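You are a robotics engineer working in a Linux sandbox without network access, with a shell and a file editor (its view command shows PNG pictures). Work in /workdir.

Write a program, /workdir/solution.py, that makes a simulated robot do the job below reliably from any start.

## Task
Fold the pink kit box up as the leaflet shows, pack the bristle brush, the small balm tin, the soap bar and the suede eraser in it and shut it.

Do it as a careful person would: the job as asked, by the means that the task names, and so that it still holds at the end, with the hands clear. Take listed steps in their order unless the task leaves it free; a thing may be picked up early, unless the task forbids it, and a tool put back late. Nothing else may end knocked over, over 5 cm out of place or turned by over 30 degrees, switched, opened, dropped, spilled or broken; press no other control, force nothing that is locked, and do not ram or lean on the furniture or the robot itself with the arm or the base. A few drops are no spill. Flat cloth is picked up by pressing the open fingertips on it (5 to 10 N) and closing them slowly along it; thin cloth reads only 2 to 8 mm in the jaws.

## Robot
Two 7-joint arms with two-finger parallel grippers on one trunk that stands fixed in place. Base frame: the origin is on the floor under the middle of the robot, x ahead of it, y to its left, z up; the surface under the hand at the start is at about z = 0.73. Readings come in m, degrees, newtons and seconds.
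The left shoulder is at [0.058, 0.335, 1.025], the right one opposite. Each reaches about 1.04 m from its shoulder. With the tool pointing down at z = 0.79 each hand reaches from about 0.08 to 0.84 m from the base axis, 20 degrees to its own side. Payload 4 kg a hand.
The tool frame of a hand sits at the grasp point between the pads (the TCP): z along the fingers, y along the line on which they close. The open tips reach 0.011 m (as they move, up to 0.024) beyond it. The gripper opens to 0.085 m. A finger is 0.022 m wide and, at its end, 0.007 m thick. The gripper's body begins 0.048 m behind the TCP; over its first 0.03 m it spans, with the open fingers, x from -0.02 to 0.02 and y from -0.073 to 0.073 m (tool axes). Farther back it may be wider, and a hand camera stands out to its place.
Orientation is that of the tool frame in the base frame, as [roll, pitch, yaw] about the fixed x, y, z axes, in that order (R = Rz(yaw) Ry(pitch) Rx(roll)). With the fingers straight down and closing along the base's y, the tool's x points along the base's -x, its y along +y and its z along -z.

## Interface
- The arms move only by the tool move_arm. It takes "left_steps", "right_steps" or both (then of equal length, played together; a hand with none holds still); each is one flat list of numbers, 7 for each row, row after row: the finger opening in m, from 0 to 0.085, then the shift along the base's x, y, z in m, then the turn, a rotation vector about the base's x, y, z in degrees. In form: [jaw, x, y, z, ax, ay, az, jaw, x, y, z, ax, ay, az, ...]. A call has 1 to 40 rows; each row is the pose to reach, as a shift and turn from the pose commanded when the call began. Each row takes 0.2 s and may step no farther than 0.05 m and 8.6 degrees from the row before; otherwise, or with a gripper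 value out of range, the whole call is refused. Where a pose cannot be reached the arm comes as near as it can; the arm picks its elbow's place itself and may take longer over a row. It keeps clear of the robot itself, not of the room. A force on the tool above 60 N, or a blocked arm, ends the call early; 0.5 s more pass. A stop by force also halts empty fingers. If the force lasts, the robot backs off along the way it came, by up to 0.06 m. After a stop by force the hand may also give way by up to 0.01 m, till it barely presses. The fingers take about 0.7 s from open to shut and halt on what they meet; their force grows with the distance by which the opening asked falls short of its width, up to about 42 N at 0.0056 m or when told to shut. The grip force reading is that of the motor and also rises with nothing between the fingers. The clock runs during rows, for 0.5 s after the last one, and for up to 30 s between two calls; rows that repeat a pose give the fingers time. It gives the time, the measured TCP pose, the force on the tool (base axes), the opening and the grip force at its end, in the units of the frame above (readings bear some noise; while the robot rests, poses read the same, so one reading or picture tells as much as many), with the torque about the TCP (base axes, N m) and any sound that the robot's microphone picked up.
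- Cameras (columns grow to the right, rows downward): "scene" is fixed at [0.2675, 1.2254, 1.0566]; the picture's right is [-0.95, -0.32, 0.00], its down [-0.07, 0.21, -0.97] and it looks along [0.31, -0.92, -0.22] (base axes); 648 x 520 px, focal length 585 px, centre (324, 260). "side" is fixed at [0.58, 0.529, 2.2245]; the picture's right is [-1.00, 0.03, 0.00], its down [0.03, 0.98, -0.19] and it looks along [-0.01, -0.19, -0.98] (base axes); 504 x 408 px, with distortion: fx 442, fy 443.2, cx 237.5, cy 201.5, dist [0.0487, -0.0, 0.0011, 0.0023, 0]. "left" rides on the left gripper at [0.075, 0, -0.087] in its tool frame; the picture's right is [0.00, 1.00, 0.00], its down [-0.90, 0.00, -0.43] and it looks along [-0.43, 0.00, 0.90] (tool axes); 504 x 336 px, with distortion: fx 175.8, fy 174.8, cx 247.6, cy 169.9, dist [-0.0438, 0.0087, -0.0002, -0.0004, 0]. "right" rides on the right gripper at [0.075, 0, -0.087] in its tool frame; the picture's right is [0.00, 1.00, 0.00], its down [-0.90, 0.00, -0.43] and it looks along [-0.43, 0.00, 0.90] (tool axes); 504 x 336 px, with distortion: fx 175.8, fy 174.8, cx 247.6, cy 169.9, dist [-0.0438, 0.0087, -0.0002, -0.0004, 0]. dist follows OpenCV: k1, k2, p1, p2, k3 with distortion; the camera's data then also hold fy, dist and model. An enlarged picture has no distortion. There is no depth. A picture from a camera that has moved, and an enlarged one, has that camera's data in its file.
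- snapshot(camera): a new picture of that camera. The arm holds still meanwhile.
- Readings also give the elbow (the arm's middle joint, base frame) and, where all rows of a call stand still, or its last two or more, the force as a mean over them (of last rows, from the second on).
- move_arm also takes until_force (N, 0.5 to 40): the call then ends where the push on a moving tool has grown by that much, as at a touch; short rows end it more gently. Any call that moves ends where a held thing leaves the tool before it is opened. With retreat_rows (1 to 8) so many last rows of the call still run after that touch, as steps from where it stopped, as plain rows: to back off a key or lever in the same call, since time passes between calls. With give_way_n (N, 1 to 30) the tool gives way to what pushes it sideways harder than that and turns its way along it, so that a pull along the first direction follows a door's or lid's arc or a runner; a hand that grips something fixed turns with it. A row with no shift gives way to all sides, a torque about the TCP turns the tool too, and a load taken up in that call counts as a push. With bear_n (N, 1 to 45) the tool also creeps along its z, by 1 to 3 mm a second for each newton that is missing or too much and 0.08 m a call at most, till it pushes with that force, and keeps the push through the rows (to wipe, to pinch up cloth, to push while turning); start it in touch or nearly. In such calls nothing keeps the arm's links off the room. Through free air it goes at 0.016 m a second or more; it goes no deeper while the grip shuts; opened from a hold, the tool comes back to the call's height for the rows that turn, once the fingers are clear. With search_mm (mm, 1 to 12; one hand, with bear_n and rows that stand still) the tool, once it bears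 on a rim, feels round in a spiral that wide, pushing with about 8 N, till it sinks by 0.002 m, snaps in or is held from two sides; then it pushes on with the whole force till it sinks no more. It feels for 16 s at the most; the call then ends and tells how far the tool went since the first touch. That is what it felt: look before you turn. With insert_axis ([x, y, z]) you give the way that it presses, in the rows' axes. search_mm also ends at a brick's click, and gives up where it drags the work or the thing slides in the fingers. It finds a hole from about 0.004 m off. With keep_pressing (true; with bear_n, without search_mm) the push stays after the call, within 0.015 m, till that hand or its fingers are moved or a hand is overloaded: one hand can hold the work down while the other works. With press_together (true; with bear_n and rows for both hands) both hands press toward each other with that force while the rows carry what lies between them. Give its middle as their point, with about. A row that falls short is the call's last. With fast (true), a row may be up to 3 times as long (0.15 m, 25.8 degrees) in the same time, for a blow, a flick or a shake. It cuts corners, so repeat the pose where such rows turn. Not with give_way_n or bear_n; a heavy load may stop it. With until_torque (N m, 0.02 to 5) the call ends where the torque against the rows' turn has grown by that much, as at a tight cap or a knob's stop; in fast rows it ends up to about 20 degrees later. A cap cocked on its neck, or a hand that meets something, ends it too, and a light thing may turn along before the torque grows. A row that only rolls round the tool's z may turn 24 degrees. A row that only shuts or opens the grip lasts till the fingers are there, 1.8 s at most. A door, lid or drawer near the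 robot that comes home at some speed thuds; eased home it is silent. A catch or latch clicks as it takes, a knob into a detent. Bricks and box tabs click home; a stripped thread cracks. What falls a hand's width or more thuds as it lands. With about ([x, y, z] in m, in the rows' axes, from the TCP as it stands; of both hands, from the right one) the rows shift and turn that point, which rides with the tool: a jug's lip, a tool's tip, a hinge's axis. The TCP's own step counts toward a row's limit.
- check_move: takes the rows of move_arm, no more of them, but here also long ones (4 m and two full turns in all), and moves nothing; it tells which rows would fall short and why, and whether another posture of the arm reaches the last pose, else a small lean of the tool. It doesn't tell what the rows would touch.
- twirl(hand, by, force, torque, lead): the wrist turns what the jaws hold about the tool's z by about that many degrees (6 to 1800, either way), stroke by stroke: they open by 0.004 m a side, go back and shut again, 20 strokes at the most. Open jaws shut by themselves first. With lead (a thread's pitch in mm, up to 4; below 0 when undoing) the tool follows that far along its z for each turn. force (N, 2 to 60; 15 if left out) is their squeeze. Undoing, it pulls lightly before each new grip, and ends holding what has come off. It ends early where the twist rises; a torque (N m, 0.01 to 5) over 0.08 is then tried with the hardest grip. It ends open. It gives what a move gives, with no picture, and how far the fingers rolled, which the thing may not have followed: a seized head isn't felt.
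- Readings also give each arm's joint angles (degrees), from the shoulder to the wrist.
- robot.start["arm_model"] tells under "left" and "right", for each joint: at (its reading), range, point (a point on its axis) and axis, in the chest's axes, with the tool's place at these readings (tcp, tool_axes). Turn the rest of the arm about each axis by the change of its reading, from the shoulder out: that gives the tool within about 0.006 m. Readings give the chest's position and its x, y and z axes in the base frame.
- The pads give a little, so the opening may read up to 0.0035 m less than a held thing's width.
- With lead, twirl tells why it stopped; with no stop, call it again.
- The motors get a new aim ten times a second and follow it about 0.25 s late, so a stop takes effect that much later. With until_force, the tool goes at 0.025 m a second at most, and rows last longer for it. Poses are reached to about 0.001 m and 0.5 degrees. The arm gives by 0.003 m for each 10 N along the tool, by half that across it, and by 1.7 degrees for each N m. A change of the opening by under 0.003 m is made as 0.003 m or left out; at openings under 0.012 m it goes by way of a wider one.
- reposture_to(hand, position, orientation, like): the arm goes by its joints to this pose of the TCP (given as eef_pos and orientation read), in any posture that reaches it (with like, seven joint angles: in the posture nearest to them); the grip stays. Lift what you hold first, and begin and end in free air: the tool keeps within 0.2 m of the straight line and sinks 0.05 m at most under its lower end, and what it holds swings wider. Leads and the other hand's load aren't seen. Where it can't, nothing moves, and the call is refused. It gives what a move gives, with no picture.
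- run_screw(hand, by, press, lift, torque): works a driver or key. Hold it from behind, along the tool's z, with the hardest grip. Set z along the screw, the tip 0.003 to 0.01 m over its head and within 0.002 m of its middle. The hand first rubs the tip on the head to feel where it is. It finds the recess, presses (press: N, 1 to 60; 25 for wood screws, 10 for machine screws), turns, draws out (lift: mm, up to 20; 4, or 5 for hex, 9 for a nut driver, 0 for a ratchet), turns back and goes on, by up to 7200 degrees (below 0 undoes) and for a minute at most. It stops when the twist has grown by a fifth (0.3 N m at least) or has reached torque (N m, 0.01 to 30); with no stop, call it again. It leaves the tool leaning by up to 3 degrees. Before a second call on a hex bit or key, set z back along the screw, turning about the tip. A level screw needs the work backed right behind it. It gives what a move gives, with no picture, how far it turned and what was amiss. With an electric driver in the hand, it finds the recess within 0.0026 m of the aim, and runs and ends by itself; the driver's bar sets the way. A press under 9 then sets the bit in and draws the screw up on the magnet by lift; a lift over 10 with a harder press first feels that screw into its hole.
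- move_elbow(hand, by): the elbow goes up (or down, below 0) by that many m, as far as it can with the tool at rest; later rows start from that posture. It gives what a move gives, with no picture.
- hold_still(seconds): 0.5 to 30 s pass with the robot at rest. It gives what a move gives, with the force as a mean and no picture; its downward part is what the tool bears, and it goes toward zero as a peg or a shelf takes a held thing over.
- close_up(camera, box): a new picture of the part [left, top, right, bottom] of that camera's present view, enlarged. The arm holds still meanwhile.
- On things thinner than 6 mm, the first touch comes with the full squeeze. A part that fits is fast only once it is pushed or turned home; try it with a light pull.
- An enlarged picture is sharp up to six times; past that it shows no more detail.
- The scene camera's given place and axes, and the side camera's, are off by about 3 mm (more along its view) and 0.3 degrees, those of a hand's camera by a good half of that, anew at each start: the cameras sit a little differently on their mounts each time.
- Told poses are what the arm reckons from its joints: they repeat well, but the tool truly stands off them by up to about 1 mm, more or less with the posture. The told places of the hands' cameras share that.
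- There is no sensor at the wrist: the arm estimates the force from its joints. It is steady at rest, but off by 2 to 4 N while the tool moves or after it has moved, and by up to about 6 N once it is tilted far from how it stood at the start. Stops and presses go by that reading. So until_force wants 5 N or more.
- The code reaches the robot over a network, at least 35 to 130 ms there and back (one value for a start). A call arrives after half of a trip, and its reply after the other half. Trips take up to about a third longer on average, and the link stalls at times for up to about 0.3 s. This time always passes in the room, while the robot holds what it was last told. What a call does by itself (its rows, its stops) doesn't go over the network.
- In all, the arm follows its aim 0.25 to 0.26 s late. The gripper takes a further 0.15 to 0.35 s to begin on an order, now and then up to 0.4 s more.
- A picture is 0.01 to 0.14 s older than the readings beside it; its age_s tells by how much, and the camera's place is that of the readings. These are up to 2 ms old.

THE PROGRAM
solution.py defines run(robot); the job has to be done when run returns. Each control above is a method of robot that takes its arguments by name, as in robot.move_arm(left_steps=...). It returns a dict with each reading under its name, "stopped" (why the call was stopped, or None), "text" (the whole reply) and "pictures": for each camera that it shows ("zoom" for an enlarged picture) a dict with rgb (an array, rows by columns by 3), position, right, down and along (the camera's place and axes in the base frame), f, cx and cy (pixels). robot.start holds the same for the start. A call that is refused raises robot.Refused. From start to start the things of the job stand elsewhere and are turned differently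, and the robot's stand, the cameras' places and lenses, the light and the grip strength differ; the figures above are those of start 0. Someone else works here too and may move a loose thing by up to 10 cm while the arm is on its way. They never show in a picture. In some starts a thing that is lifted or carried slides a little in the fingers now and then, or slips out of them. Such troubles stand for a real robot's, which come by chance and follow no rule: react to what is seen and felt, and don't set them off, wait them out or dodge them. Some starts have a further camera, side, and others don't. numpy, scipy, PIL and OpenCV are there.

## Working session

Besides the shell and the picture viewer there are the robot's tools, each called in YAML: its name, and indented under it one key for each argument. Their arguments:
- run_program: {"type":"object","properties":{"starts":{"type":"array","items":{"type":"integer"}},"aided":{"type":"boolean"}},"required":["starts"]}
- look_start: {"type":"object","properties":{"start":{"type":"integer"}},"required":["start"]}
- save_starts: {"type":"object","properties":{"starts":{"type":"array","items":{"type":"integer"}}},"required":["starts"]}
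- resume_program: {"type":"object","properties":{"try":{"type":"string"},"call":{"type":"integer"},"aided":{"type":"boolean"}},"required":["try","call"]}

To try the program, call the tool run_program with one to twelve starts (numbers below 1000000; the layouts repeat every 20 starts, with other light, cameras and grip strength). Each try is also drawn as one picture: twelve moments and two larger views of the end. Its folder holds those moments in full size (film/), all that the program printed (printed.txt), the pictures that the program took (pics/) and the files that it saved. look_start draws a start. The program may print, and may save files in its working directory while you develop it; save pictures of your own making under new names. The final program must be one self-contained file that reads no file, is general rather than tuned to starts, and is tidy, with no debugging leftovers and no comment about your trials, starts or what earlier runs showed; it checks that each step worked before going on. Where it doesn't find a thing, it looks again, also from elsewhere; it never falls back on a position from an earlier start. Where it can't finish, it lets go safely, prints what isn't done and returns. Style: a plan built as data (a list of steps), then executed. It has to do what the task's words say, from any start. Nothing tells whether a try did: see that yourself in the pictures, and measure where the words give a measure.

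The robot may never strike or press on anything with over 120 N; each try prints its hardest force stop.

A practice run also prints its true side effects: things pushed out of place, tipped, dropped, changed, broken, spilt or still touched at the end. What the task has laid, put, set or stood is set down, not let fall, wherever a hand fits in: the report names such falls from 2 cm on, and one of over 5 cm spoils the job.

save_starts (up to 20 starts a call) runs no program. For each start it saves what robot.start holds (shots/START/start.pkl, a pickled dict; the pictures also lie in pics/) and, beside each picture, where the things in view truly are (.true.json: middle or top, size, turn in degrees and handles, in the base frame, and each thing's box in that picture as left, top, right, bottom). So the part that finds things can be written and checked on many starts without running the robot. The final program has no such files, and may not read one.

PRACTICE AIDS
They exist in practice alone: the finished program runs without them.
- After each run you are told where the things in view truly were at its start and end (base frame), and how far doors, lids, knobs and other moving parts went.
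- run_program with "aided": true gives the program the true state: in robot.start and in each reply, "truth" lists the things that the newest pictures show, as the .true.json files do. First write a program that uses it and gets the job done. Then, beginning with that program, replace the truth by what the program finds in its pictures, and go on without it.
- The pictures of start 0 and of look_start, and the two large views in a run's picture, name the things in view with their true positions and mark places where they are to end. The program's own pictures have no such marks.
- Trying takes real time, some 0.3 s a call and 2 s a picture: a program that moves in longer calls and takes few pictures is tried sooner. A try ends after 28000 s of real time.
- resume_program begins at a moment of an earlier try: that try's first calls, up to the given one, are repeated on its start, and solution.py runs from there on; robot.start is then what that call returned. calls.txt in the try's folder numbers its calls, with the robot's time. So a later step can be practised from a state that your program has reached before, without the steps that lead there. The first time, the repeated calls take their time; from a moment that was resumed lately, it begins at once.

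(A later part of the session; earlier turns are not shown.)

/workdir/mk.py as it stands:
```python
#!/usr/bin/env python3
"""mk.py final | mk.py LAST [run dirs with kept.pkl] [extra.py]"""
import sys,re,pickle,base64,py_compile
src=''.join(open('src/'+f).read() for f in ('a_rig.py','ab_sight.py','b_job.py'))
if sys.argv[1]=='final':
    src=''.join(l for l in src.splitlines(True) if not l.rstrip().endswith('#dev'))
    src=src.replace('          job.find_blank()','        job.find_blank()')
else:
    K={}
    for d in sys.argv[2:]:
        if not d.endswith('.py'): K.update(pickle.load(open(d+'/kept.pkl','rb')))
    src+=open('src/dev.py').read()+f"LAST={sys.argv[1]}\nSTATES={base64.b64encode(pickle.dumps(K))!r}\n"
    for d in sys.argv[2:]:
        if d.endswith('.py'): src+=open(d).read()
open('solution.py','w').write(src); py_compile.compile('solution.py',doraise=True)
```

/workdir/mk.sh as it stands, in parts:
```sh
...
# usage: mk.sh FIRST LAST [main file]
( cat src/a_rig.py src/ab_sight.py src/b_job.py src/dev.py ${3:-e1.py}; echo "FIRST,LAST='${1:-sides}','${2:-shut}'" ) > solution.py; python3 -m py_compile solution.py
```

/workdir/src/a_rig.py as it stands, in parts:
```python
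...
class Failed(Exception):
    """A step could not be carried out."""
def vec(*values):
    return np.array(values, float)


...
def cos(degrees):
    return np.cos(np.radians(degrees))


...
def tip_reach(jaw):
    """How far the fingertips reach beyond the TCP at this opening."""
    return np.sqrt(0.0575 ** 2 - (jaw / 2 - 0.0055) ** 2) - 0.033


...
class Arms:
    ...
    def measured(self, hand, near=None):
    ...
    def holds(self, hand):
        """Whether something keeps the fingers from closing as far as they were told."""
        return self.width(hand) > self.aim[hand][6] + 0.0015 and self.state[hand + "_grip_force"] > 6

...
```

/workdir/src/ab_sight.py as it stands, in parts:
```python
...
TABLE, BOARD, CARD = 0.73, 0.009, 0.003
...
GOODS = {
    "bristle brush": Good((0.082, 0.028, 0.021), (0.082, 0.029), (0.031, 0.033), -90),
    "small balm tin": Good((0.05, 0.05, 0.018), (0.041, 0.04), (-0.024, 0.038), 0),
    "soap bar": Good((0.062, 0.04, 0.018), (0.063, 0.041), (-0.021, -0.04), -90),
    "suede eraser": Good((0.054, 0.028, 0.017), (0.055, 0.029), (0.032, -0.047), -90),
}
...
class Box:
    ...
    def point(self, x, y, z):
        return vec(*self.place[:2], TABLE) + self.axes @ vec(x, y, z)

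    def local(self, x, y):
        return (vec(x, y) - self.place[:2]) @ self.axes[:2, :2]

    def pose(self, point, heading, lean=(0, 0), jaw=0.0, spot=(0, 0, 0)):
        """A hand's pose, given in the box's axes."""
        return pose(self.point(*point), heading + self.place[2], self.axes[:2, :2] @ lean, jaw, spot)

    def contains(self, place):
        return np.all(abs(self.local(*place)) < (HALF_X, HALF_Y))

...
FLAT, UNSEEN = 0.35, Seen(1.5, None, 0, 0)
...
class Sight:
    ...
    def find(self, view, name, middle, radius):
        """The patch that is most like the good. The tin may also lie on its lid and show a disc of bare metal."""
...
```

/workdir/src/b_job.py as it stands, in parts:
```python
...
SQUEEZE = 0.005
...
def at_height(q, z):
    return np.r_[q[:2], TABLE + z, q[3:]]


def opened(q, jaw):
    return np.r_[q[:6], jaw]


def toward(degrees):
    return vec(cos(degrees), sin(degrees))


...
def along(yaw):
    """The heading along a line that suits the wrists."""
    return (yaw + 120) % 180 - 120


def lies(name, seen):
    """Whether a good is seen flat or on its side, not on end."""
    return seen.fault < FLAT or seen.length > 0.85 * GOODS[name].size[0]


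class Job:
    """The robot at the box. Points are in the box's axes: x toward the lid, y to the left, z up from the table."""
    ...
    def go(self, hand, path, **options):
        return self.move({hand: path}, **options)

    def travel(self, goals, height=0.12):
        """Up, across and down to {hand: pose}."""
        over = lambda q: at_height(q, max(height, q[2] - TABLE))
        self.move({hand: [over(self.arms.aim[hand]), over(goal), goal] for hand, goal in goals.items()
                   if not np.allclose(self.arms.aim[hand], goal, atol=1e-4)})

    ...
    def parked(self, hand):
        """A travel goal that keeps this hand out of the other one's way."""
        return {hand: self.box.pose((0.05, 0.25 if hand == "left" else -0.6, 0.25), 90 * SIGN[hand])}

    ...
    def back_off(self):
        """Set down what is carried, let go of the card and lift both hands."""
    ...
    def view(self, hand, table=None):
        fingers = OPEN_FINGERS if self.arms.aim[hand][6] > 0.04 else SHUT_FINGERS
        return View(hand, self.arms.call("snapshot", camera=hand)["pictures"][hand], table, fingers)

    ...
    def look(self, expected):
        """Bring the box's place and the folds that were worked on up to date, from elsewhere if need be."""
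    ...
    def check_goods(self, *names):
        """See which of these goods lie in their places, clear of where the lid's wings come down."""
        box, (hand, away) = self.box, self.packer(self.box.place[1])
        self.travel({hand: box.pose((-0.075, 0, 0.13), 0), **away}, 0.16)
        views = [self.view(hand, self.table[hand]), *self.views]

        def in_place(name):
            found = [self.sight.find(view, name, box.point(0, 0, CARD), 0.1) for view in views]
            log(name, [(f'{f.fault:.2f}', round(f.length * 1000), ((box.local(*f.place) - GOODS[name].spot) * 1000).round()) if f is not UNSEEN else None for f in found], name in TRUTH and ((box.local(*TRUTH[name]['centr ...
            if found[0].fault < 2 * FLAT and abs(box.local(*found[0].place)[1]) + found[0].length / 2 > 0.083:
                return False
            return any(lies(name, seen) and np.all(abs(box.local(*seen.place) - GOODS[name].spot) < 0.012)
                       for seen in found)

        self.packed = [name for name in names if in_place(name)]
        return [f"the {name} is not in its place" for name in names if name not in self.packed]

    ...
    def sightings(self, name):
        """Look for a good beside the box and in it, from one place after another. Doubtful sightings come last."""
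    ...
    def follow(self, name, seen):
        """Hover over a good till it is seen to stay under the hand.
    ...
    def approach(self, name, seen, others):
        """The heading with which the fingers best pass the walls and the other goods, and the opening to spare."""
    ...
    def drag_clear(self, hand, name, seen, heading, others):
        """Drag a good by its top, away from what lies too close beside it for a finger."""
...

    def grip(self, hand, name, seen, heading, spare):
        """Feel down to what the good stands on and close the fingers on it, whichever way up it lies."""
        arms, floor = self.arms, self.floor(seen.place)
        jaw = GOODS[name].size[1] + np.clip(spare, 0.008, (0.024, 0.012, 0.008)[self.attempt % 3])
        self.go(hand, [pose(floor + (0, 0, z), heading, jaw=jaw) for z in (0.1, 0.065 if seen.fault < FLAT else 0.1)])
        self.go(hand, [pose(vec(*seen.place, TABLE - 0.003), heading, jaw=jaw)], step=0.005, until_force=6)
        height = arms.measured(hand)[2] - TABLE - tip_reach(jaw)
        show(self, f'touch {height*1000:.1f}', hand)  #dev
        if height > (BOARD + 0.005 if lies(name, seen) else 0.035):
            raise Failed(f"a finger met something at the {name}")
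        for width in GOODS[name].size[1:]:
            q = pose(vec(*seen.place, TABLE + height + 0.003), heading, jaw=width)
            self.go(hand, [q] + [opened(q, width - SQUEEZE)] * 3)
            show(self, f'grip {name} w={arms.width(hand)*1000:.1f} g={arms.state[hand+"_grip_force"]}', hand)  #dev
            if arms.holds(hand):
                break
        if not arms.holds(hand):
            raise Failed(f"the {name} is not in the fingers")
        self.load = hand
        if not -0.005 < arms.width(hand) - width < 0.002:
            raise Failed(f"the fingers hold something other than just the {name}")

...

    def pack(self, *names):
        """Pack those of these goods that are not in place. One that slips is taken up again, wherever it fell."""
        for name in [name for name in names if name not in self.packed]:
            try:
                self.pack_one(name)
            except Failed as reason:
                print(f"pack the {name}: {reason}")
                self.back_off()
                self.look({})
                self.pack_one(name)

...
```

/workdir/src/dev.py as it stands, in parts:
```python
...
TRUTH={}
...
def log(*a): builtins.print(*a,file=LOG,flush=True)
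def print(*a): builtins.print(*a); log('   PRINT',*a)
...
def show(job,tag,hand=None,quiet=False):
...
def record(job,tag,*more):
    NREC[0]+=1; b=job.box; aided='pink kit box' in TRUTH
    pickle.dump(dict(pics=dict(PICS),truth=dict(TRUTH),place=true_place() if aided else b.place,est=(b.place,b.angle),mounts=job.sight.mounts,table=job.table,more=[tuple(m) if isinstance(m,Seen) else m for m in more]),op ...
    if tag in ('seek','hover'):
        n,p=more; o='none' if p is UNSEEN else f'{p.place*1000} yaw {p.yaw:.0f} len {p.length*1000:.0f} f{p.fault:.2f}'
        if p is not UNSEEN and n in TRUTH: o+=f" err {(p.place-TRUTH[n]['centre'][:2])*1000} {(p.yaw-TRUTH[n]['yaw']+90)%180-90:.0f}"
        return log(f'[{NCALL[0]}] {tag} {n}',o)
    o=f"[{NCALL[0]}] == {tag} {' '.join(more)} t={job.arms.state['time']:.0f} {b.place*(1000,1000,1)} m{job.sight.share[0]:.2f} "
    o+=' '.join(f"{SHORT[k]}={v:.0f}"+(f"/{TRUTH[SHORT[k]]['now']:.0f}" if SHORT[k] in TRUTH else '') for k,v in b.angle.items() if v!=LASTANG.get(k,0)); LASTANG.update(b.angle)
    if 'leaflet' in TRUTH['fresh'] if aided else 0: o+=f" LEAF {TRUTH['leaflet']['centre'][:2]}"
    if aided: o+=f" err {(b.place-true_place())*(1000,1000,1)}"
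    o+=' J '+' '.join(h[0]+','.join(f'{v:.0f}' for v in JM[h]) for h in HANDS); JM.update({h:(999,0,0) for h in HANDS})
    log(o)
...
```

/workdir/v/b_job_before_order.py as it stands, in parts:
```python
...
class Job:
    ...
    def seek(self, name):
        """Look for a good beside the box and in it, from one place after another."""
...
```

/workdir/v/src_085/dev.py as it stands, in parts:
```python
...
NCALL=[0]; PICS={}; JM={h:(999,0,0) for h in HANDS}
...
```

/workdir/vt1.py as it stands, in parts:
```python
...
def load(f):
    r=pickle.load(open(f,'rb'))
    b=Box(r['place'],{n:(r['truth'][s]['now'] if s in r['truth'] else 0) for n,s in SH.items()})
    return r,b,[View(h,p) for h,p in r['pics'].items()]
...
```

```bash
cd /workdir && cat > chkrep.py <<'EOF'
import pickle,numpy as np
R=pickle.load(open('chkall.pkl','rb')); np.set_printoptions(precision=2,suppress=True)
A={}
for run,rows in R.items():
    for f,row in rows:
        for n,v in row.items():
            if not any(x and x[0]<0.7 for x in v): continue
            x=v[0]
            if x is None or x[0]>0.2 or max(abs(x[2]),abs(x[3]))>5: print(f[5:].replace('/pics',''),n,*[f'| f{x[0]:.2f} L{x[1]:.0f} {x[2]:.0f},{x[3]:.0f}' if x else '| -' for x in v])
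            else: A.setdefault(n,[]).append(x)
for n,a in A.items(): a=np.array(a); print(n,len(a),a.mean(0),a.std(0),a.min(0),a.max(0))
EOF
python3 chkrep.py
```

```text
118_start324/327_right.png soap bar | f0.03 L63 2,6 | f0.03 L63 3,6 | f0.06 L63 3,4
118_start324/343_right.png soap bar | f0.04 L63 1,5 | f0.06 L63 1,6 | f0.11 L66 2,4
119_start341/282_right.png bristle brush | f0.11 L79 1,-50 | f0.10 L79 1,-47 | f0.11 L78 2,-51
119_start341/369_right.png suede eraser | f0.25 L56 4,-25 | f0.56 L37 -1,-12 | f0.58 L33 -3,-18
119_start341/441_right.png suede eraser | f0.32 L42 4,-15 | f0.52 L46 -0,-10 | f0.67 L36 -2,11
119_start341/507_right.png suede eraser | f0.29 L43 4,-14 | f0.41 L47 -2,-9 | f0.67 L36 -1,12
119_start343/285_right.png bristle brush | f0.12 L74 0,12 | f0.12 L72 3,13 | f0.47 L54 2,0
119_start343/301_right.png bristle brush | f0.06 L76 0,11 | f0.20 L71 3,13 | f0.22 L66 1,7
119_start343/321_right.png bristle brush | f0.08 L76 0,12 | f0.14 L71 2,13 | f0.20 L66 2,6
119_start343/337_right.png bristle brush | f0.06 L76 -0,12 | f0.13 L72 2,13 | f0.19 L67 2,4
110_start312/335_right.png suede eraser | f0.08 L56 -0,-7 | f0.15 L61 0,-2 | f0.13 L50 0,-4
110_start318/282_right.png bristle brush | f0.08 L79 -1,-51 | f0.13 L86 -0,-45 | f0.08 L78 -0,-52
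109_start302/329_right.png bristle brush | f0.05 L82 22,21 | f0.11 L78 -0,28 | f0.08 L80 1,-0
109_start302/345_right.png bristle brush | f0.01 L82 22,20 | f0.18 L77 1,27 | f0.10 L79 0,-1
109_start302/345_right.png small balm tin | f0.12 L42 22,19 | f0.19 L44 -2,33 | f0.10 L38 1,-1
109_start302/364_right.png bristle brush | f0.02 L81 19,14 | f0.18 L86 -3,25 | f0.05 L80 -1,-7
109_start302/364_right.png small balm tin | f0.12 L42 18,10 | f0.16 L43 -6,22 | f0.08 L39 -0,-9
109_start302/364_right.png soap bar | f0.09 L65 20,6 | f0.27 L73 -8,21 | f0.06 L63 2,-13
109_start302/380_right.png bristle brush | f0.01 L82 12,-4 | f0.23 L92 -11,6 | f0.06 L79 -6,-26
109_start302/380_right.png small balm tin | f0.12 L42 12,-11 | f0.16 L43 -13,-2 | f0.08 L39 -5,-33
109_start302/380_right.png soap bar | f0.09 L65 21,-15 | f0.31 L75 -9,-3 | f0.14 L58 3,-34
109_start302/380_right.png suede eraser | f0.09 L57 22,-5 | f0.36 L69 -7,2 | f0.10 L54 2,-22
bristle brush 138 [ 0.05 79.71 -0.61  0.59] [0.03 0.91 0.73 1.2 ] [ 0.   78.   -2.54 -1.96] [ 0.15 82.16  1.21  3.27]
small balm tin 107 [ 0.07 41.13  0.99 -0.49] [0.02 0.63 0.67 0.97] [ 0.   38.89 -0.28 -2.93] [ 0.14 43.    3.    1.5 ]
soap bar 70 [ 0.03 62.37  0.4   0.59] [0.02 0.75 0.88 1.53] [ 0.   61.   -2.16 -2.35] [ 0.09 64.19  2.66  4.31]
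suede eraser 33 [ 0.04 54.98 -0.67  2.16] [0.02 0.42 0.82 1.22] [ 0.   54.   -2.44 -2.02] [ 0.08 56.    1.    4.11]
```

```bash
cd /workdir && cat > chklog.py <<'EOF'
import glob,re,numpy as np
array=np.array
L={'bristle brush':82,'small balm tin':41,'soap bar':62,'suede eraser':54}
import collections; C=collections.Counter()
for f in sorted(glob.glob('runs/*/log.txt')):
    for l in open(f):
        m=re.match(r"(bristle brush|small balm tin|soap bar|suede eraser) (\[.*?(?:\)|None)\]) (.*)",l)
        if not m: continue
        try: v=eval(m.group(2))
        except Exception as e: continue
        if len(v)!=3 or any(x and len(x)!=3 for x in v): continue
        n=m.group(1); yes=[bool(x and x[1]>0.87*L[n] and abs(x[2]).max()<12) for x in v]
        C[n,tuple(yes)]+=1
        if (not yes[0] and any(yes)) or (yes[0] and float(v[0][0])>0.2): print(f[5:-8],n,*[f'| f{x[0]} L{x[1]} {x[2][0]:.0f},{x[2][1]:.0f}' if x else '| -' for x in v],m.group(3))
for k in sorted(C): print(k,C[k])
EOF
python3 chklog.py; cat x_odd.py
```

```text
092_start269 bristle brush | f0.26 L67 -0,-6 | f0.09 L85 0,6 | f0.08 L82 2,-2 [-1. -1.]
092_start269 bristle brush | f0.26 L67 -0,-7 | f0.02 L83 0,4 | f0.10 L79 1,-3 [ 0. -0.]
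092_start269 bristle brush | f0.30 L64 -0,-9 | f0.11 L89 0,4 | f0.03 L81 2,-2 [ 0. -0.]
('bristle brush', (False, False, False)) 7
('bristle brush', (False, True, True)) 3
('bristle brush', (True, True, True)) 74
('small balm tin', (True, True, True)) 63
('soap bar', (False, False, False)) 1
('soap bar', (True, True, True)) 37
('suede eraser', (True, True, True)) 18
ODD=[('left', [0.5528, 0.2956, 0.9786], [148.0, -49.0, 104.0, 80.0, 47.0, 86.0, 139.0]), ('left', [0.5175, 0.2545, 1.023], [151.0, -40.0, 108.0, 81.0, 38.0, 86.0, 138.0]), ('left', [0.5175, 0.2545, 1.023], [-29.0, 40.0, -72.0, 81.0, -142.0, -86.0, -42.0]), ('left', [0.4512, 0.3026, 1.0563], [135.0, -29.0, 103.0, 90.0, 29.0, 84.0, 147.0]), ('right', [0.4525, -0.301, 1.0266], [134.0, -39.0, 92.0, 94.0, 40.0, 86.0, 135.0]), ('right', [0.5079, -0.3173, 0.9663], [140.0, -44.0, 104.0, 91.0, 44.0, 79.0, 139.0]), ('right', [0.5079, -0.3173, 0.9663], [-40.0, 44.0, -76.0, 91.0, -136.0, -79.0, -41.0]), ('right', [0.4487, -0.3071, 1.0461], [132.0, -37.0, 91.0, 92.0, 37.0, 88.0, 138.0]), ('right', [0.5324, -0.3658, 0.9791], [-144.0, -40.0, -108.0, 88.0, -38.0, 81.0, -141.0]), ('right', [0.4747, -0.4103, 1.0349], [-141.0, -33.0, -97.0, 91.0, -33.0, 85.0, -134.0]), ('left', [0.5199, 0.1578, 1.0093], [0.0, 30.0, -34.0, 78.0, -163.0, -76.0, -34.0]), ('left', [0.5329, 0.2975, 0.97], [148.0, -40.0, 116.0, 86.0, 37.0, 77.0, 145.0]), ('right', [0.4526, -0.3006, 1.0678], [134.0, -34.0, 94.0, 88.0, 34.0, 89.0, 141.0]), ('left', [0.5156, 0.3567, 0.98], [-153.0, -28.0, -133.0, 91.0, -21.0, 71.0, -156.0]), ('left', [0.3754, 0.0289, 1.0421], [-141.0, -18.0, 174.0, 85.0, 2.0, 77.0, 134.0]), ('right', [0.5329, -0.3307, 0.9962], [144.0, -39.0, 114.0, 83.0, 36.0, 80.0, 150.0]), ('right', [0.5118, -0.3625, 0.9648], [-141.0, -39.0, -106.0, 94.0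, -39.0, 77.0, -139.0])]

def run(robot):
    job=Job(robot); B=Box((.48,.15,0)); Job.view=lambda s,h,t=None: type('V',(),dict(hand=h,table=None))
    for h,p,like in ODD:
        try:
            job.travel({o:pose(vec(.5,.3*SIGN[o],1.0),0) for o in HANDS})
            r=robot.reposture_to(hand=h,position=list(p),orientation=[180,0,180],like=like)
        except robot.Refused as e:
            log('setup refused',h,like,str(e)[:150]); continue
        log('CASE',h,like,np.round(r[h+'_joint angles']))
        job.arms.state=r; job.arms.aim[h]=job.arms.measured(h,r[h+'_joint angles'][6]*-SIGN[h])
        try: job.view_from_sides(B)
        except (Failed,robot.Refused) as e: log('  FAILED',str(e)[:250])
```

```bash
cd /workdir && cp src/b_job.py v/b_job_118.py && cp src/ab_sight.py v/ab_sight_118.py && python3 - <<'EOF'
import re
s=open('src/b_job.py').read()
def rep(a,b):
    global s
    assert s.count(a)==1,(s.count(a),a)
    s=s.replace(a,b)
rep("OPEN_FINGERS if self.arms.aim[hand][6] > 0.04","OPEN_FINGERS if self.arms.aim[hand][6] > 0.01")
rep('''        """See which of these goods lie in their places, clear of where the lid's wings come down."""''',
    '''        """See which of these goods lie in their places. One on end may seem to from one side, but not from two."""''')
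rep('''            if found[0].fault < 2 * FLAT and abs(box.local(*found[0].place)[1]) + found[0].length / 2 > 0.083:
                return False
            return any(lies(name, seen) and np.all(abs(box.local(*seen.place) - GOODS[name].spot) < 0.012)
                       for seen in found)
''','''            votes = [is_whole(name, seen) and np.all(abs(box.local(*seen.place) - GOODS[name].spot) < (0.012, 0.009))
                     for seen in found if seen is not UNSEEN]
            return 2 * sum(votes) > len(votes)
''')
rep('''def lies(name, seen):
    """Whether a good is seen flat or on its side, not on end."""
    return seen.fault < FLAT or seen.length > 0.85 * GOODS[name].size[0]
''','''def is_whole(name, seen):
    return seen.length > 0.85 * GOODS[name].patch[0]


def lies(name, seen):
    """Whether a good is seen flat or on its side, not on end."""
    return seen.fault < FLAT or seen.length > 0.85 * GOODS[name].size[0]
''')
a=s.index("    def grip(self"); b=s.index("    def pack(self")
s=s[:a]+'''    def feel_down(self, hand, lowest):
        """Lower the fingertips toward that height, till they or what they hold touch. Returns their height."""
        arms, reach = self.arms, tip_reach(self.arms.width(hand))
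        self.go(hand, [at_height(arms.aim[hand], lowest + reach)], step=0.005, until_force=6)
        return arms.measured(hand)[2] - TABLE - tip_reach(arms.width(hand))

    def grip(self, hand, name, seen, heading, spare):
        """Close the fingers on a good, whichever way up it lies. Tells whether they got down to its foot."""
        arms, floor = self.arms, self.floor(seen.place)
        jaw = GOODS[name].size[1] + np.clip(spare, 0.008, (0.024, 0.012, 0.008)[self.attempt % 3])
        self.go(hand, [pose(floor + (0, 0, z), heading, jaw=jaw) for z in (0.1, 0.065 if seen.fault < FLAT else 0.1)])
        self.go(hand, [pose(vec(*seen.place, TABLE - 0.003), heading, jaw=jaw)], step=0.005, until_force=6)
        height = arms.measured(hand)[2] - TABLE - tip_reach(jaw)
        show(self, f'touch {height*1000:.1f}', hand)  #dev
        if height > 0.04:
            raise Failed(f"a finger met something at the {name}")
        for width in GOODS[name].size[1:]:
            q = pose(vec(*seen.place, TABLE + height + 0.003), heading, jaw=width)
            self.go(hand, [q] + [opened(q, width - SQUEEZE)] * 3)
            show(self, f'grip {name} w={arms.width(hand)*1000:.1f} g={arms.state[hand+"_grip_force"]}', hand)  #dev
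            if arms.holds(hand):
                break
        if not arms.holds(hand):
            raise Failed(f"the {name} is not in the fingers")
        self.load = hand
        if not -0.005 < arms.width(hand) - width < 0.002:
            raise Failed(f"the fingers hold something other than just the {name}")
        return height < BOARD + 0.005

    def holding(self, hand, spot, heading, z):
        """The pose with the fingertips over a spot and the grip as it is."""
        jaw = self.arms.aim[hand][6]
        return opened(self.box.pose((*spot, z), heading, jaw=jaw + SQUEEZE), jaw)

    def carry(self, hand, name, others):
        """Take a good over its spot in the box. Where the way is free, it stays low up to the wall."""
        box, good, q = self.box, GOODS[name], self.arms.aim[hand]
        over = lambda spot, z: self.holding(hand, spot, good.heading, z)
        start, lane, path = box.local(*q[:2]), -0.16 - 0.02 * abs(cos(good.heading)), [over(good.spot, 0.07)]
        if start[1] < lane:
            corners = [start, (start[0], lane), (good.spot[0], lane)]
            track = [box.point(x, y, 0)[:2] for x, y in np.linspace(corners[:2], corners[1:], 20).reshape(-1, 2)]
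            low = 0.019 if cdist(track, others).min(initial=1) > 0.046 else 0.046
            log('   carry', low, round(cdist(track, others).min(initial=1) * 1000))  #dev
            path = [over(corners[1], low), over(corners[2], low), over(corners[2], 0.07), *path]
        self.go(hand, [at_height(q, path[0][2] - TABLE), *path], step=0.045)

    def has_slid(self, hand, name):
        """Look whether a good has slid from the middle of the fingers."""
        q = self.arms.aim[hand]
        seen = self.sight.find(self.view(hand, self.table[hand]), name, q[:3] - (0, 0, tip_reach(q[6]) + 0.003), 0.1)
        record(self, 'held', name, seen)  #dev
        return seen.fault < 2 * FLAT and not -0.007 < (seen.place - q[:2]) @ toward(q[3]) < 0.011

    def set_down(self, hand, spot, heading, highest):
        """Lower a good till it touches and let go, unless that happens too high up. Tells whether it was let go."""
        arms, q = self.arms, self.holding(hand, spot, heading, 0.002)
        self.go(hand, [q], step=0.005, until_force=6)
        show(self, 'down', hand)  #dev
        if not arms.holds(hand):
            raise Failed("it slipped out of the fingers")
        if arms.measured(hand)[2] > q[2] + highest:
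            return False
        self.load, q = None, opened(arms.aim[hand], q[6] + SQUEEZE + 0.009)
        self.go(hand, [q, q, q, at_height(q, 0.12)])
        return True

    def lay_aside(self, hand):
        """Set a good down beside the box and tip it over, should it stand on end."""
        self.travel({hand: self.holding(hand, (0.02, -0.16), 0, 0.1)})
        self.set_down(hand, (0.02, -0.16), 0, 0.12)
        self.travel({hand: self.box.pose((0.07, -0.16, 0.042), 0)}, 0.1)
        self.go(hand, [self.box.pose((0.01, -0.16, 0.042), 0)], step=0.012)

    def pack_one(self, name, dragged=False):
        found = next(filter(None, (self.follow(name, seen) for seen in self.sightings(name))), None)
        if not found:
            raise Failed(f"the {name} is nowhere to be seen")
        hand, seen, others = found
        heading, spare = self.approach(name, seen, others)
        if spare < 0.012 and lies(name, seen) and not dragged:
            self.drag_clear(hand, name, seen, heading, others)
            self.look({})
            return self.pack_one(name, dragged=True)
        if self.grip(hand, name, seen, heading, spare) and lies(name, seen):
            self.carry(hand, name, others)
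            if not self.has_slid(hand, name) and self.set_down(hand, GOODS[name].spot, GOODS[name].heading, 0.016):
                return
        self.lay_aside(hand)
        raise Failed("it did not lie well in the fingers and has been laid down beside the box")

'''+s[b:]
a=s.index("    def feel_down(self"); b=s.index("    def grip(self")
s=s[:a]+s[b:]
open('src/b_job.py','w').write(s)
d=open('src/dev.py').read()
d=d.replace("""    if tag in ('seek','hover'):""","""    if tag=='held':
        n,p=more; q=job.arms.aim[job.load]; u=toward(q[3])
        return log(f'[{NCALL[0]}] held {n}','none' if p is UNSEEN else f'slide {(p.place-q[:2])@u*1000:.1f} len {p.length*1000:.0f} f{p.fault:.2f}',f"true {(TRUTH[n]['centre'][:2]-q[:2])@u*1000:.1f} dz {(TRUTH[n]['centre'][2]-q[2])*1000:.1f} tilt {TRUTH[n].get('tilt')} {n in TRUTH['fresh']}" if n in TRUTH else '')
    if tag in ('seek','hover'):""")
d=d.replace("mounts=job.sight.mounts,table=job.table,more=","mounts=job.sight.mounts,table=job.table,aim=dict(job.arms.aim),more=")
open('src/dev.py','w').write(d)
EOF
cat > at13.py <<'EOF'
"""at13.py RUN -> left picture number and call number of the last look before packing"""
import sys,glob,os,json,re
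for run in sys.argv[1:]:
    F=[f for f in sorted(glob.glob(run+'/pics/*.png')) if not os.path.basename(f).startswith('000')]
    C=[int(l.split()[0]) for l in open(run+'/calls.txt') if 'snapshot' in l]
    k=next(k for k in range(8,len(F)) if F[k].endswith('right.png') and F[k-1].endswith('right.png') or F[k].endswith('left.png') and F[k+1].endswith('left.png'))
    print(run,int(os.path.basename(F[k-2])[:3]),C[k-1],F[k][-9:-4],len(open(run+'/printed.txt').readlines()))
EOF
python3 at13.py runs/118_start* runs/119_start*
```

```text
runs/118_start323 267 230 right 2
runs/118_start324 263 226 right 2
runs/118_start325 265 228 right 1
runs/118_start326 271 233 right 1
runs/118_start327 275 237 right 1
runs/118_start328 268 231 right 1
runs/118_start329 268 231 _left 2
runs/118_start330 267 229 right 1
runs/118_start331 265 228 right 1
runs/118_start332 270 232 right 1
runs/118_start333 268 230 right 1
runs/118_start334 263 226 right 1
runs/119_start335 263 226 right 1
runs/119_start336 263 225 right 2
runs/119_start337 266 227 right 1
runs/119_start338 266 229 right 1
runs/119_start339 266 228 right 2
runs/119_start340 268 230 right 1
runs/119_start341 264 227 right 10
runs/119_start342 273 234 right 1
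runs/119_start343 268 231 right 3
runs/119_start346 269 231 right 1
runs/119_start349 279 242 _left 1
runs/119_start354 267 230 right 1
```

```bash
cd /workdir && cat > x_slide.py <<'EOF'
OFFS={'bristle brush':[40,-40,13,-13,6],'small balm tin':[11,-11,0],'soap bar':[30,-30,12,-12,-6],'suede eraser':[27,-27,12,-12,-6]}
_grip=Job.grip
def grip(self,hand,name,seen,heading,spare):
    o=OFFS[name].pop(0)/1000 if OFFS[name] and not self.box.contains(seen.place) else 0
    log('   OFFSET',name,o*1000)
    return _grip(self,hand,name,seen._replace(place=seen.place-o*toward(heading)),heading,spare)
Job.grip=grip
EOF
export OMP_NUM_THREADS=1; python3 mkstate.py runs/118_start325 13 265 && cp x_state.py x_s325.py && ./mk.py 17 x_s325.py x_slide.py
```

```text
[0.46426677 0.11261604 1.24703182] [0.38926289 0.10550286 2.38105959] {'front wall': 89, 'wall top': 90, 'inner wall': 90, 'back wall': 27, 'lid': 8, 'flap': 91, 'left side': 89, 'left front ear': 90, 'left back ear': 90, 'left wing': 46, 'right side': 89, 'right front ear': 90, 'right back ear': 90, 'right wing': 46} {'left': array([-0.07202068,  0.48898451, -0.75952043, -0.14146936,  0.14015719,
       -0.16671875]), 'right': array([-2.91217981,  1.68181422,  0.41752173,  0.13521583,  0.36324578,
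       -0.40879451])}
```

resume_program:
  try: "118_start325"
  call: 228
  aided: true

```text
start 325: the program ran to its end; ended at 1172 s after 405 calls; force stops 0; side effects: none; picture: runs/123_start325/film.png
truly, at the start (base frame, m): pink kit box middle [0.464, 0.113, 0.731], turned -89.0 degrees; bristle brush middle [0.505, -0.21, 0.749], turned -90.0 degrees; pink kit box inside top [0.466, 0.113, 0.733], turned -89.0 degrees; small balm tin middle [0.43, -0.145, 0.748], turned -90.0 degrees; soap bar middle [0.425, -0.238, 0.748], turned -86.0 degrees; suede eraser middle [0.352, -0.18, 0.747], turned -95.0 degrees; goods board middle [0.43, -0.19, 0.734], turned -90.0 degrees; pink kit box front wall middle [0.363, 0.111, 0.731], turned to -0.0 degrees (shut 90.0, open 0.0); pink kit box left side middle [0.462, 0.229, 0.731], turned to 0.0 degrees (shut 90.0, open 0.0); pink kit box wall top middle [0.335, 0.11, 0.731], turned to -0.0 degrees (shut 90.0, open 0.0); pink kit box left front ear middle [0.36, 0.227, 0.731], turned to -0.0 degrees (shut 90.0, open 0.0); pink kit box back wall middle [0.565, 0.114, 0.731], turned to -0.0 degrees (shut 90.0, open 0.0); pink kit box inner wall middle [0.307, 0.11, 0.731], turned to 0.0 degrees (shut 90.0, open 0.0); pink kit box right side middle [0.466, -0.004, 0.731], turned to 0.0 degrees (shut 90.0, open 0.0); pink kit box left back ear middle [0.563, 0.23, 0.731], turned to 0.0 degrees (shut 90.0, open 0.0); pink kit box right front ear middle [0.364, -0.005, 0.731], turned to -0.0 degrees (shut 90.0, open 0.0)
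truly, at the end (base frame, m): pink kit box middle [0.358, 0.139, 0.731], turned -99.0 degrees; bristle brush middle [0.393, 0.167, 0.743], turned -98.0 degrees; pink kit box inside top [0.36, 0.139, 0.733], turned -99.0 degrees; small balm tin middle [0.339, 0.18, 0.742], turned -89.0 degrees; soap bar middle [0.332, 0.107, 0.742], turned -99.0 degrees; suede eraser middle [0.38, 0.086, 0.741], turned -99.0 degrees; pink kit box wall top middle [0.286, 0.151, 0.781], turned to 83.1 degrees (shut 90.0, open 0.0); pink kit box inner wall middle [0.289, 0.15, 0.757], turned to 96.0 degrees (shut 90.0, open 0.0); pink kit box front wall middle [0.282, 0.151, 0.756], turned to 89.5 degrees (shut 90.0, open 0.0); pink kit box left front ear middle [0.296, 0.213, 0.757], turned to 89.8 degrees (shut 90.0, open 0.0); pink kit box right side middle [0.344, 0.049, 0.756], turned to 91.6 degrees (shut 90.0, open 0.0); pink kit box left side middle [0.373, 0.23, 0.756], turned to 88.8 degrees (shut 90.0, open 0.0); pink kit box left back ear middle [0.439, 0.191, 0.757], turned to 92.5 degrees (shut 90.0, open 0.0); pink kit box right back ear middle [0.42, 0.065, 0.755], turned to 90.9 degrees (shut 90.0, open 0.0); pink kit box back wall middle [0.455, 0.123, 0.743], turned to 28.1 degrees (shut 90.0, open 0.0); pink kit box lid middle [0.534, 0.111, 0.797], turned to 7.8 degrees (shut 90.0, open 0.0)
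truly, parts that move: pink kit box front wall turns from 90 (shut) to 0 (open) degrees: -0 at the start, -0.1 to 90.7 on the way, 89.5 at the end; pink kit box left side turns from 90 (shut) to 0 (open) degrees: 0 at the start, 0 to 137.2 on the way, 88.8 at the end; pink kit box wall top turns from 90 (shut) to 0 (open) degrees: -0 at the start, -0 to 88.2 on the way, 83.1 at the end; pink kit box left front ear turns from 90 (shut) to 0 (open) degrees: -0 at the start, -4.7 to 172 on the way, 89.8 at the end; pink kit box back wall turns from 90 (shut) to 0 (open) degrees: -0 at the start, -1.2 to 90.6 on the way, 28.1 at the end; pink kit box inner wall turns from 90 (shut) to 0 (open) degrees: 0 at the start, 0 to 132.8 on the way, 96 at the end; pink kit box right side turns from 90 (shut) to 0 (open) degrees: 0 at the start, 0 to 136.8 on the way, 91.6 at the end; pink kit box left back ear turns from 90 (shut) to 0 (open) degrees: 0 at the start, -4.6 to 172 on the way, 92.5 at the end
pack the bristle brush: stopped in row 6 (right hand): the held thing left the tool; the commanded pose is now the measured one
pack the bristle brush: it did not lie well in the fingers and has been laid down beside the box
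pack the bristle brush: the bristle brush is not in its place
pack the bristle brush: it did not lie well in the fingers and has been laid down beside the box
pack the bristle brush: it did not lie well in the fingers and has been laid down beside the box
pack the bristle brush: the bristle brush is not in its place
pack the small balm tin: the small balm tin is not in its place
pack the soap bar: it did not lie well in the fingers and has been laid down beside the box
pack the soap bar: it did not lie well in the fingers and has been laid down beside the box
pack the soap bar: the soap bar is not in its place
pack the soap bar: it did not lie well in the fingers and has been laid down beside the box
pack the soap bar: it did not lie well in the fingers and has been laid down beside the box
pack the soap bar: the soap bar is not in its place
pack the soap bar: it did not lie well in the fingers and has been laid down beside the box
pack the suede eraser: stopped in row 5 (right hand): the held thing left the tool; the commanded pose is now the measured one
pack the suede eraser: it did not lie well in the fingers and has been laid down beside the box
pack the suede eraser: the suede eraser is not in its place
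pack the suede eraser: it did not lie well in the fingers and has been laid down beside the box
pack the suede eraser: it did not lie well in the fingers and has been laid down beside the box
pack the suede eraser: the suede eraser is not in its place
pack the suede eraser: the suede eraser is not in its place
```

```bash
cd /workdir && grep -E "OFFSET|held|down|touch|^(bristle|small|soap|suede)|STOP" runs/123_start325/log.txt | grep -v PRINT | sed -e 's/array//g' -e "s/[()']//g" -e 's/  */ /g' | awk '!(/^bristle/ && seen) {print} /OFFSET small/{seen=1}' | awk '!(/^small/ && seen) {print} /OFFSET soap/{seen=1}'| awk '!(/^soap/ && seen) {print} /OFFSET suede/{seen=1}' | sed -e 's/: .* box / box /' | cut -c1-150
```

```text
 OFFSET bristle brush 40.0
[8] touch 9.4 box 389,106,2 |r z9 e0,0,0 F0,-1,1
 STOP 10 row 6 right hand: the held thing left the tool; the commanded pose is now the measured o
 OFFSET bristle brush -40.0
[21] touch 9.1 box 389,106,2 |r z9 e0,0,0 F0,-1,2
[24] held bristle brush slide -29.5 len 63 f0.28 true -41.3 dz -16.9 tilt 0 True
[26] down box 358,135,-10 |r z3 e0,0,0 F1,-1,2
bristle brush [None, None, None] [ 17. -217.]
 OFFSET bristle brush 13.0
[47] touch 0.2 box 358,135,-10 |r z0 e0,0,0 F0,-1,1
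[50] held bristle brush slide 15.3 len 79 f0.14 true 13.8 dz -17.9 tilt 0 True
[52] down box 358,135,-10 |r z3 e0,0,0 F-1,-1,3
 OFFSET bristle brush -13.0
[68] touch 0.2 box 358,135,-10 |r z0 e0,0,0 F1,-2,1
[71] held bristle brush slide -10.4 len 82 f0.32 true -12.4 dz -15.9 tilt 0 True
[73] down box 358,135,-10 |r z3 e0,-0,1 F1,-1,1
bristle brush [None, None, None] [ -24. -193.]
 OFFSET bristle brush 6.0
[91] touch 0.3 box 358,135,-10 |r z0 e0,0,0 F1,-1,2
[94] held bristle brush slide 0.6 len 80 f0.32 true -0.1 dz -16.9 tilt 0 True
[95] down box 358,135,-10 |r z6 e0,0,0 F0,-1,2
bristle brush [0.05, 80, [-1., 1.], 0.07, 86, [0., 7.], 0.03, 79, [ 1., -1.]] [-1. 0.]
 OFFSET small balm tin 11.0
[107] touch 9.4 box 358,135,-10 |r z10 e0,0,0 F0,-3,2
[110] held small balm tin slide 10.9 len 43 f0.14 true 11.1 dz -15.1 tilt 0 True
[111] down box 358,136,-10 |r z6 e0,0,0 F0,-2,2
small balm tin [0.07, 41, [12., 1.], 0.07, 41, [12., -1.], 0.02, 39, [13., 0.]] [11. 0.]
 OFFSET small balm tin 0
[134] touch 8.6 box 358,136,-10 |r z9 e0,0,0 F1,-2,2
[137] held small balm tin slide 3.2 len 40 f0.02 true -0.9 dz -20.1 tilt 0 True
[138] down box 358,137,-10 |r z12 e0,0,0 F0,-1,2
small balm tin [0.07, 41, [-1., 0.], 0.07, 42, [-0., -1.], 0.08, 38, [1., 0.]] [-1. -1.]
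 OFFSET soap bar 30.0
[152] touch 9.2 box 358,137,-10 |r z9 e0,0,0 F0,-2,1
[155] held soap bar slide 33.8 len 62 f0.01 true 32.5 dz -16.6 tilt 0 True
[157] down box 358,137,-10 |r z3 e-1,-1,1 F0,-1,4
 OFFSET soap bar -30.0
[175] touch 0.4 box 358,137,-10 |r z0 e0,0,0 F0,-1,1
[178] held soap bar slide -34.3 len 60 f0.06 true -37.8 dz -17.6 tilt 0 True
[180] down box 360,139,-9 |r z4 e0,0,0 F1,0,2
soap bar [None, None, None] [ -0. -122.]
 OFFSET soap bar 12.0
[198] touch 0.4 box 360,139,-9 |r z0 e0,0,0 F0,-1,1
[201] held soap bar slide 13.7 len 67 f0.19 true 13.7 dz -17.6 tilt 0 True
[203] down box 360,139,-9 |r z3 e0,0,0 F-0,-2,1
 OFFSET soap bar -12.0
[220] touch 0.5 box 360,139,-9 |r z0 e0,0,0 F0,-2,2
[223] held soap bar slide -10.0 len 69 f0.30 true -11.9 dz -16.6 tilt 0 True
[225] down box 360,139,-9 |r z3 e0,0,0 F0,-0,2
soap bar [None, None, None] [ 29. -119.]
 OFFSET soap bar -6.0
[243] touch 0.2 box 360,139,-9 |r z0 e0,0,0 F-0,-2,2
[246] held soap bar slide -9.2 len 71 f0.28 true -10.7 dz -16.6 tilt 0 True
[248] down box 360,139,-9 |r z2 e-0,0,-0 F0,-2,1
 OFFSET soap bar 0
[264] touch 0.3 box 360,139,-9 |r z0 e0,0,0 F1,-1,2
[267] held soap bar slide -3.0 len 69 f0.29 true -4.5 dz -17.6 tilt 0 True
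[268] down box 360,139,-9 |r z7 e0,0,0 F0,-2,1
soap bar [0.02, 62, [1., 7.], 0.16, 70, [ 2., 10.], 0.09, 65, [2., 5.]] [0. 5.]
 OFFSET suede eraser 27.0
[280] touch 9.1 box 358,139,-9 |r z9 e0,0,0 F0,-2,2
 STOP 282 row 5 right hand: the held thing left the tool; the commanded pose is now the measured o
 OFFSET suede eraser -27.0
[293] touch 9.0 box 358,139,-9 |r z9 e0,0,0 F1,-1,2
[296] held suede eraser slide -24.9 len 65 f0.64 true -28.4 dz -18.9 tilt 0 True
[298] down box 358,139,-9 |r z3 e0,0,1 F1,-1,6
suede eraser [None, None, None] [ -41. -112.]
 OFFSET suede eraser 12.0
[317] touch 0.3 box 358,139,-9 |r z0 e0,0,0 F0,-1,2
[320] held suede eraser slide 13.3 len 58 f0.32 true 10.8 dz -19.9 tilt 0 True
[322] down box 358,139,-9 |r z3 e0,0,0 F2,-1,2
 OFFSET suede eraser -12.0
[338] touch 0.3 box 358,139,-9 |r z0 e0,0,0 F-0,-1,2
[341] held suede eraser slide -9.2 len 61 f0.56 true -12.4 dz -19.9 tilt 3 True
[343] down box 358,139,-9 |r z5 e0,0,0 F-0,-2,2
suede eraser [None, None, None] [ -25. -113.]
 OFFSET suede eraser -6.0
[361] touch 0.3 box 358,139,-9 |r z0 e0,0,0 F0,-1,2
[364] held suede eraser slide -6.9 len 59 f0.55 true -11.5 dz -19.9 tilt 4 True
[365] down box 358,139,-9 |r z10 e0,0,0 F-0,-2,2
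suede eraser [0.08, 55, [-1., 13.], 0.13, 56, [-0., 11.], 0.15, 58, [ 0., 13.]] [-1. 11.]
 OFFSET suede eraser 0
[395] touch 9.5 box 358,139,-9 |r z9 e0,0,0 F-0,-2,-0
[398] held suede eraser slide 7.4 len 56 f0.31 true 1.6 dz -24.9 tilt 0 True
[399] down box 358,139,-9 |r z13 e0,0,0 F0,-2,3
suede eraser [0.08, 56, [-2., 1.], 0.29, 67, [-1., 3.], 0.17, 58, [-0., -0.]] [-2. -2.]
```

```bash
cd /workdir && cat > recpics.py <<'EOF'
"""recpics.py OUT COLS x0,y0,x1,y1 SCALE rec.pkl... : montage of recorded hand pictures"""
import sys,pickle,cv2,numpy as np
out,cols,box,scale=sys.argv[1],int(sys.argv[2]),list(map(int,sys.argv[3].split(','))),float(sys.argv[4]); ims=[]
for f in sys.argv[5:]:
    for h,p in pickle.load(open(f,'rb'))['pics'].items():
        i=cv2.resize(np.ascontiguousarray(p['rgb'][box[1]:box[3],box[0]:box[2],::-1]),None,fx=scale,fy=scale,interpolation=cv2.INTER_CUBIC)
        cv2.putText(i,f.split('/')[1][-3:]+' '+f.split('rec_')[1][:-4],(2,12),0,0.4,(0,255,255),1)
    ims.append(i)
H,W=ims[0].shape[:2]; M=np.zeros((-(-len(ims)//cols)*H,cols*W,3),np.uint8)
for k,i in enumerate(ims): M[k//cols*H:k//cols*H+H,k%cols*W:k%cols*W+W]=i
cv2.imwrite(out,M)
EOF
python3 recpics.py mheld.png 6 160,70,340,290 1.2 $(ls -v runs/123_start325/rec_*held.pkl)
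```

```text
(no output)
```

View /workdir/mheld.png

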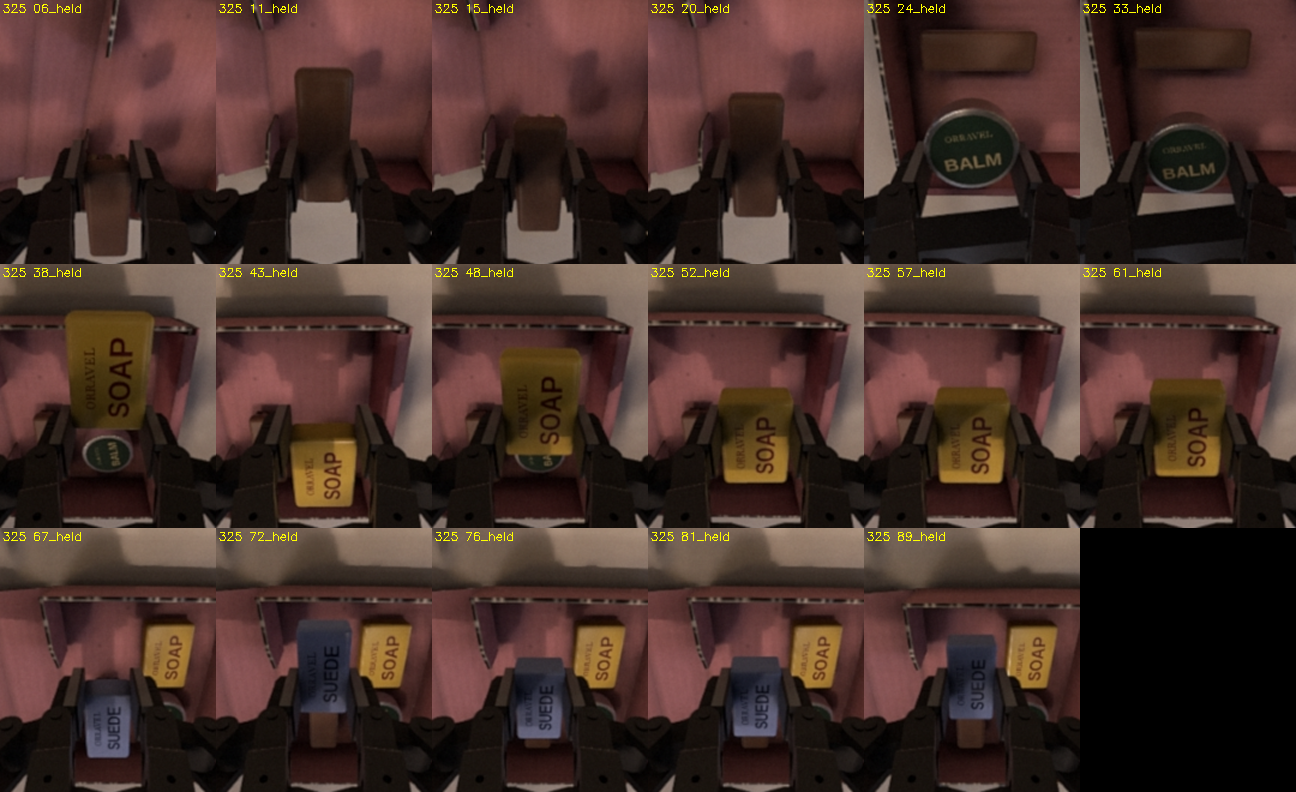

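```bash
cd /workdir && python3 - <<'EOF'
s=open('src/b_job.py').read()
def rep(a,b):
    global s
    assert s.count(a)==1,(s.count(a),a)
    s=s.replace(a,b)
rep('''        """Look whether a good has slid from the middle of the fingers."""''','''        """Look whether one end of a good sticks out too far from the fingers."""''')
rep('''        return seen.fault < 2 * FLAT and not -0.007 < (seen.place - q[:2]) @ toward(q[3]) < 0.011
''','''        return seen is not UNSEEN and (abs((seen.place - q[:2]) @ toward(q[3])) + seen.length / 2
                                       > GOODS[name].patch[0] / 2 + 0.012)
''')
rep('''            if not self.has_slid(hand, name) and self.set_down(hand, GOODS[name].spot, GOODS[name].heading, 0.016):
''','''            slid = self.attempt < 2 and self.has_slid(hand, name)  # one that lies on its side always seems so
            if not slid and self.set_down(hand, GOODS[name].spot, GOODS[name].heading, 0.016):
''')
open('src/b_job.py','w').write(s)
EOF
cat > x_flip.py <<'EOF'
_pack_one=Job.pack_one
def truth_of(self,name):
    self.travel({'right':self.box.pose((0.02,-0.13,0.15),-90),**self.parked('left')},0.16); self.view('right'); t=TRUTH[name]
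    log('   TRUTH',name,self.box.local(*t['centre'][:2])*1000,round((t['centre'][2]-TABLE)*1000),t['yaw'],t.get('tilt'),name in TRUTH['fresh']); return vec(*t['centre'][:2]),t['yaw']
def take(self,p,heading,width,z,lean=(0,0)):
    h='right'; jaw=min(.085,width+.02)
    self.travel({h:pose(vec(*p,TABLE+z+.09),heading,lean,jaw)}); self.go(h,[pose(vec(*p,TABLE+z+.003),heading,lean,jaw)],step=.015)
    q=pose(vec(*p,TABLE+z),heading,lean,width); self.go(h,[q]+[opened(q,width-SQUEEZE)]*4)
def odd(self,name,how,inside):
    h,b,S='right',self.box,GOODS[name].size; yaw0=b.place[2]; w=S[0] if how=='side' else S[1]
    p,yaw=truth_of(self,name); take(self,p,along(yaw+90*(how=='side')),w,.012)
    if how=='lean':
        self.travel({h:self.holding(h,inside,-90,.075)}); self.go(h,[self.holding(h,inside,-90,.056)]); q=opened(self.arms.aim[h],w+.009); self.go(h,[q,q,q,at_height(q,.12)]); return truth_of(self,name)
    self.travel({h:self.holding(h,(.03,-.15),0,.03)},.08); self.set_down(h,(.03,-.15),0,1)
    p,yaw=truth_of(self,name); take(self,p-.003*toward(yaw0),yaw0,w,.005,tuple(20*toward(yaw0)))
    jaw=w-SQUEEZE; P=lambda z,a,x=.04: opened(b.pose((x,-.165,z),0,(a,0),w),jaw)
    self.go(h,[P(.07,20),P(.07,-64)]); self.go(h,[P(.005,-64)],step=.005,until_force=6)
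    q=opened(self.arms.aim[h],min(.085,w+.02)); self.go(h,[q,q,q,q+np.r_[b.axes@(-.04,0,.02),0,0,0,0],q+np.r_[b.axes@(-.04,0,.12),0,0,0,0]],step=.02)
    p,yaw=truth_of(self,name)
    if how=='upside':
        x,y=b.local(*p); self.travel({h:b.pose((x+.04,y,.04),0)}); self.go(h,[b.pose((x-.01,y,.04),0)],step=.012); p,yaw=truth_of(self,name)
    if inside is not None:
        take(self,p,yaw0,w,.03 if how=='end' else .004); self.travel({h:self.holding(h,inside,-90,.1)}); self.set_down(h,inside,-90,1); truth_of(self,name)
def pack_one(self,name,**k):
    if name in ODD:
        try: odd(self,name,*ODD.pop(name))
        except Failed as e: log('   SETUP FAILED',e); self.back_off()
        self.look({})
    return _pack_one(self,name,**k)
Job.pack_one=pack_one
EOF
cat > plog.sh <<'EOF'
#!/bin/bash
grep -E "TRUTH|SETUP|DROP|OFFSET|held|down:|touch|grip|hover|seek|drag |^(bristle|small|soap|suede)|STOP|PRINT" $1/log.txt | sed -e 's/array//g' -e "s/[()']//g" -e 's/  */ /g' | awk '/^(bristle|small|soap|suede)/{last=$0; next} {if(last) print last; last=""; print} END{print last}' | sed -e 's/: .* box / box /' -e 's/|r.*//' | awk '/seek.* none/{n++; next} {if(n) print "  seek none x" n; n=0; print}' | cut -c1-130
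EOF
chmod +x plog.sh; echo "ODD={'bristle brush':('upside',None),'small balm tin':('upside',None),'soap bar':('side',None),'suede eraser':('end',(0.032,-0.047))}" > x_o.py; ./mk.py 17 x_s325.py x_o.py x_flip.py
```

```text
(no output)
```

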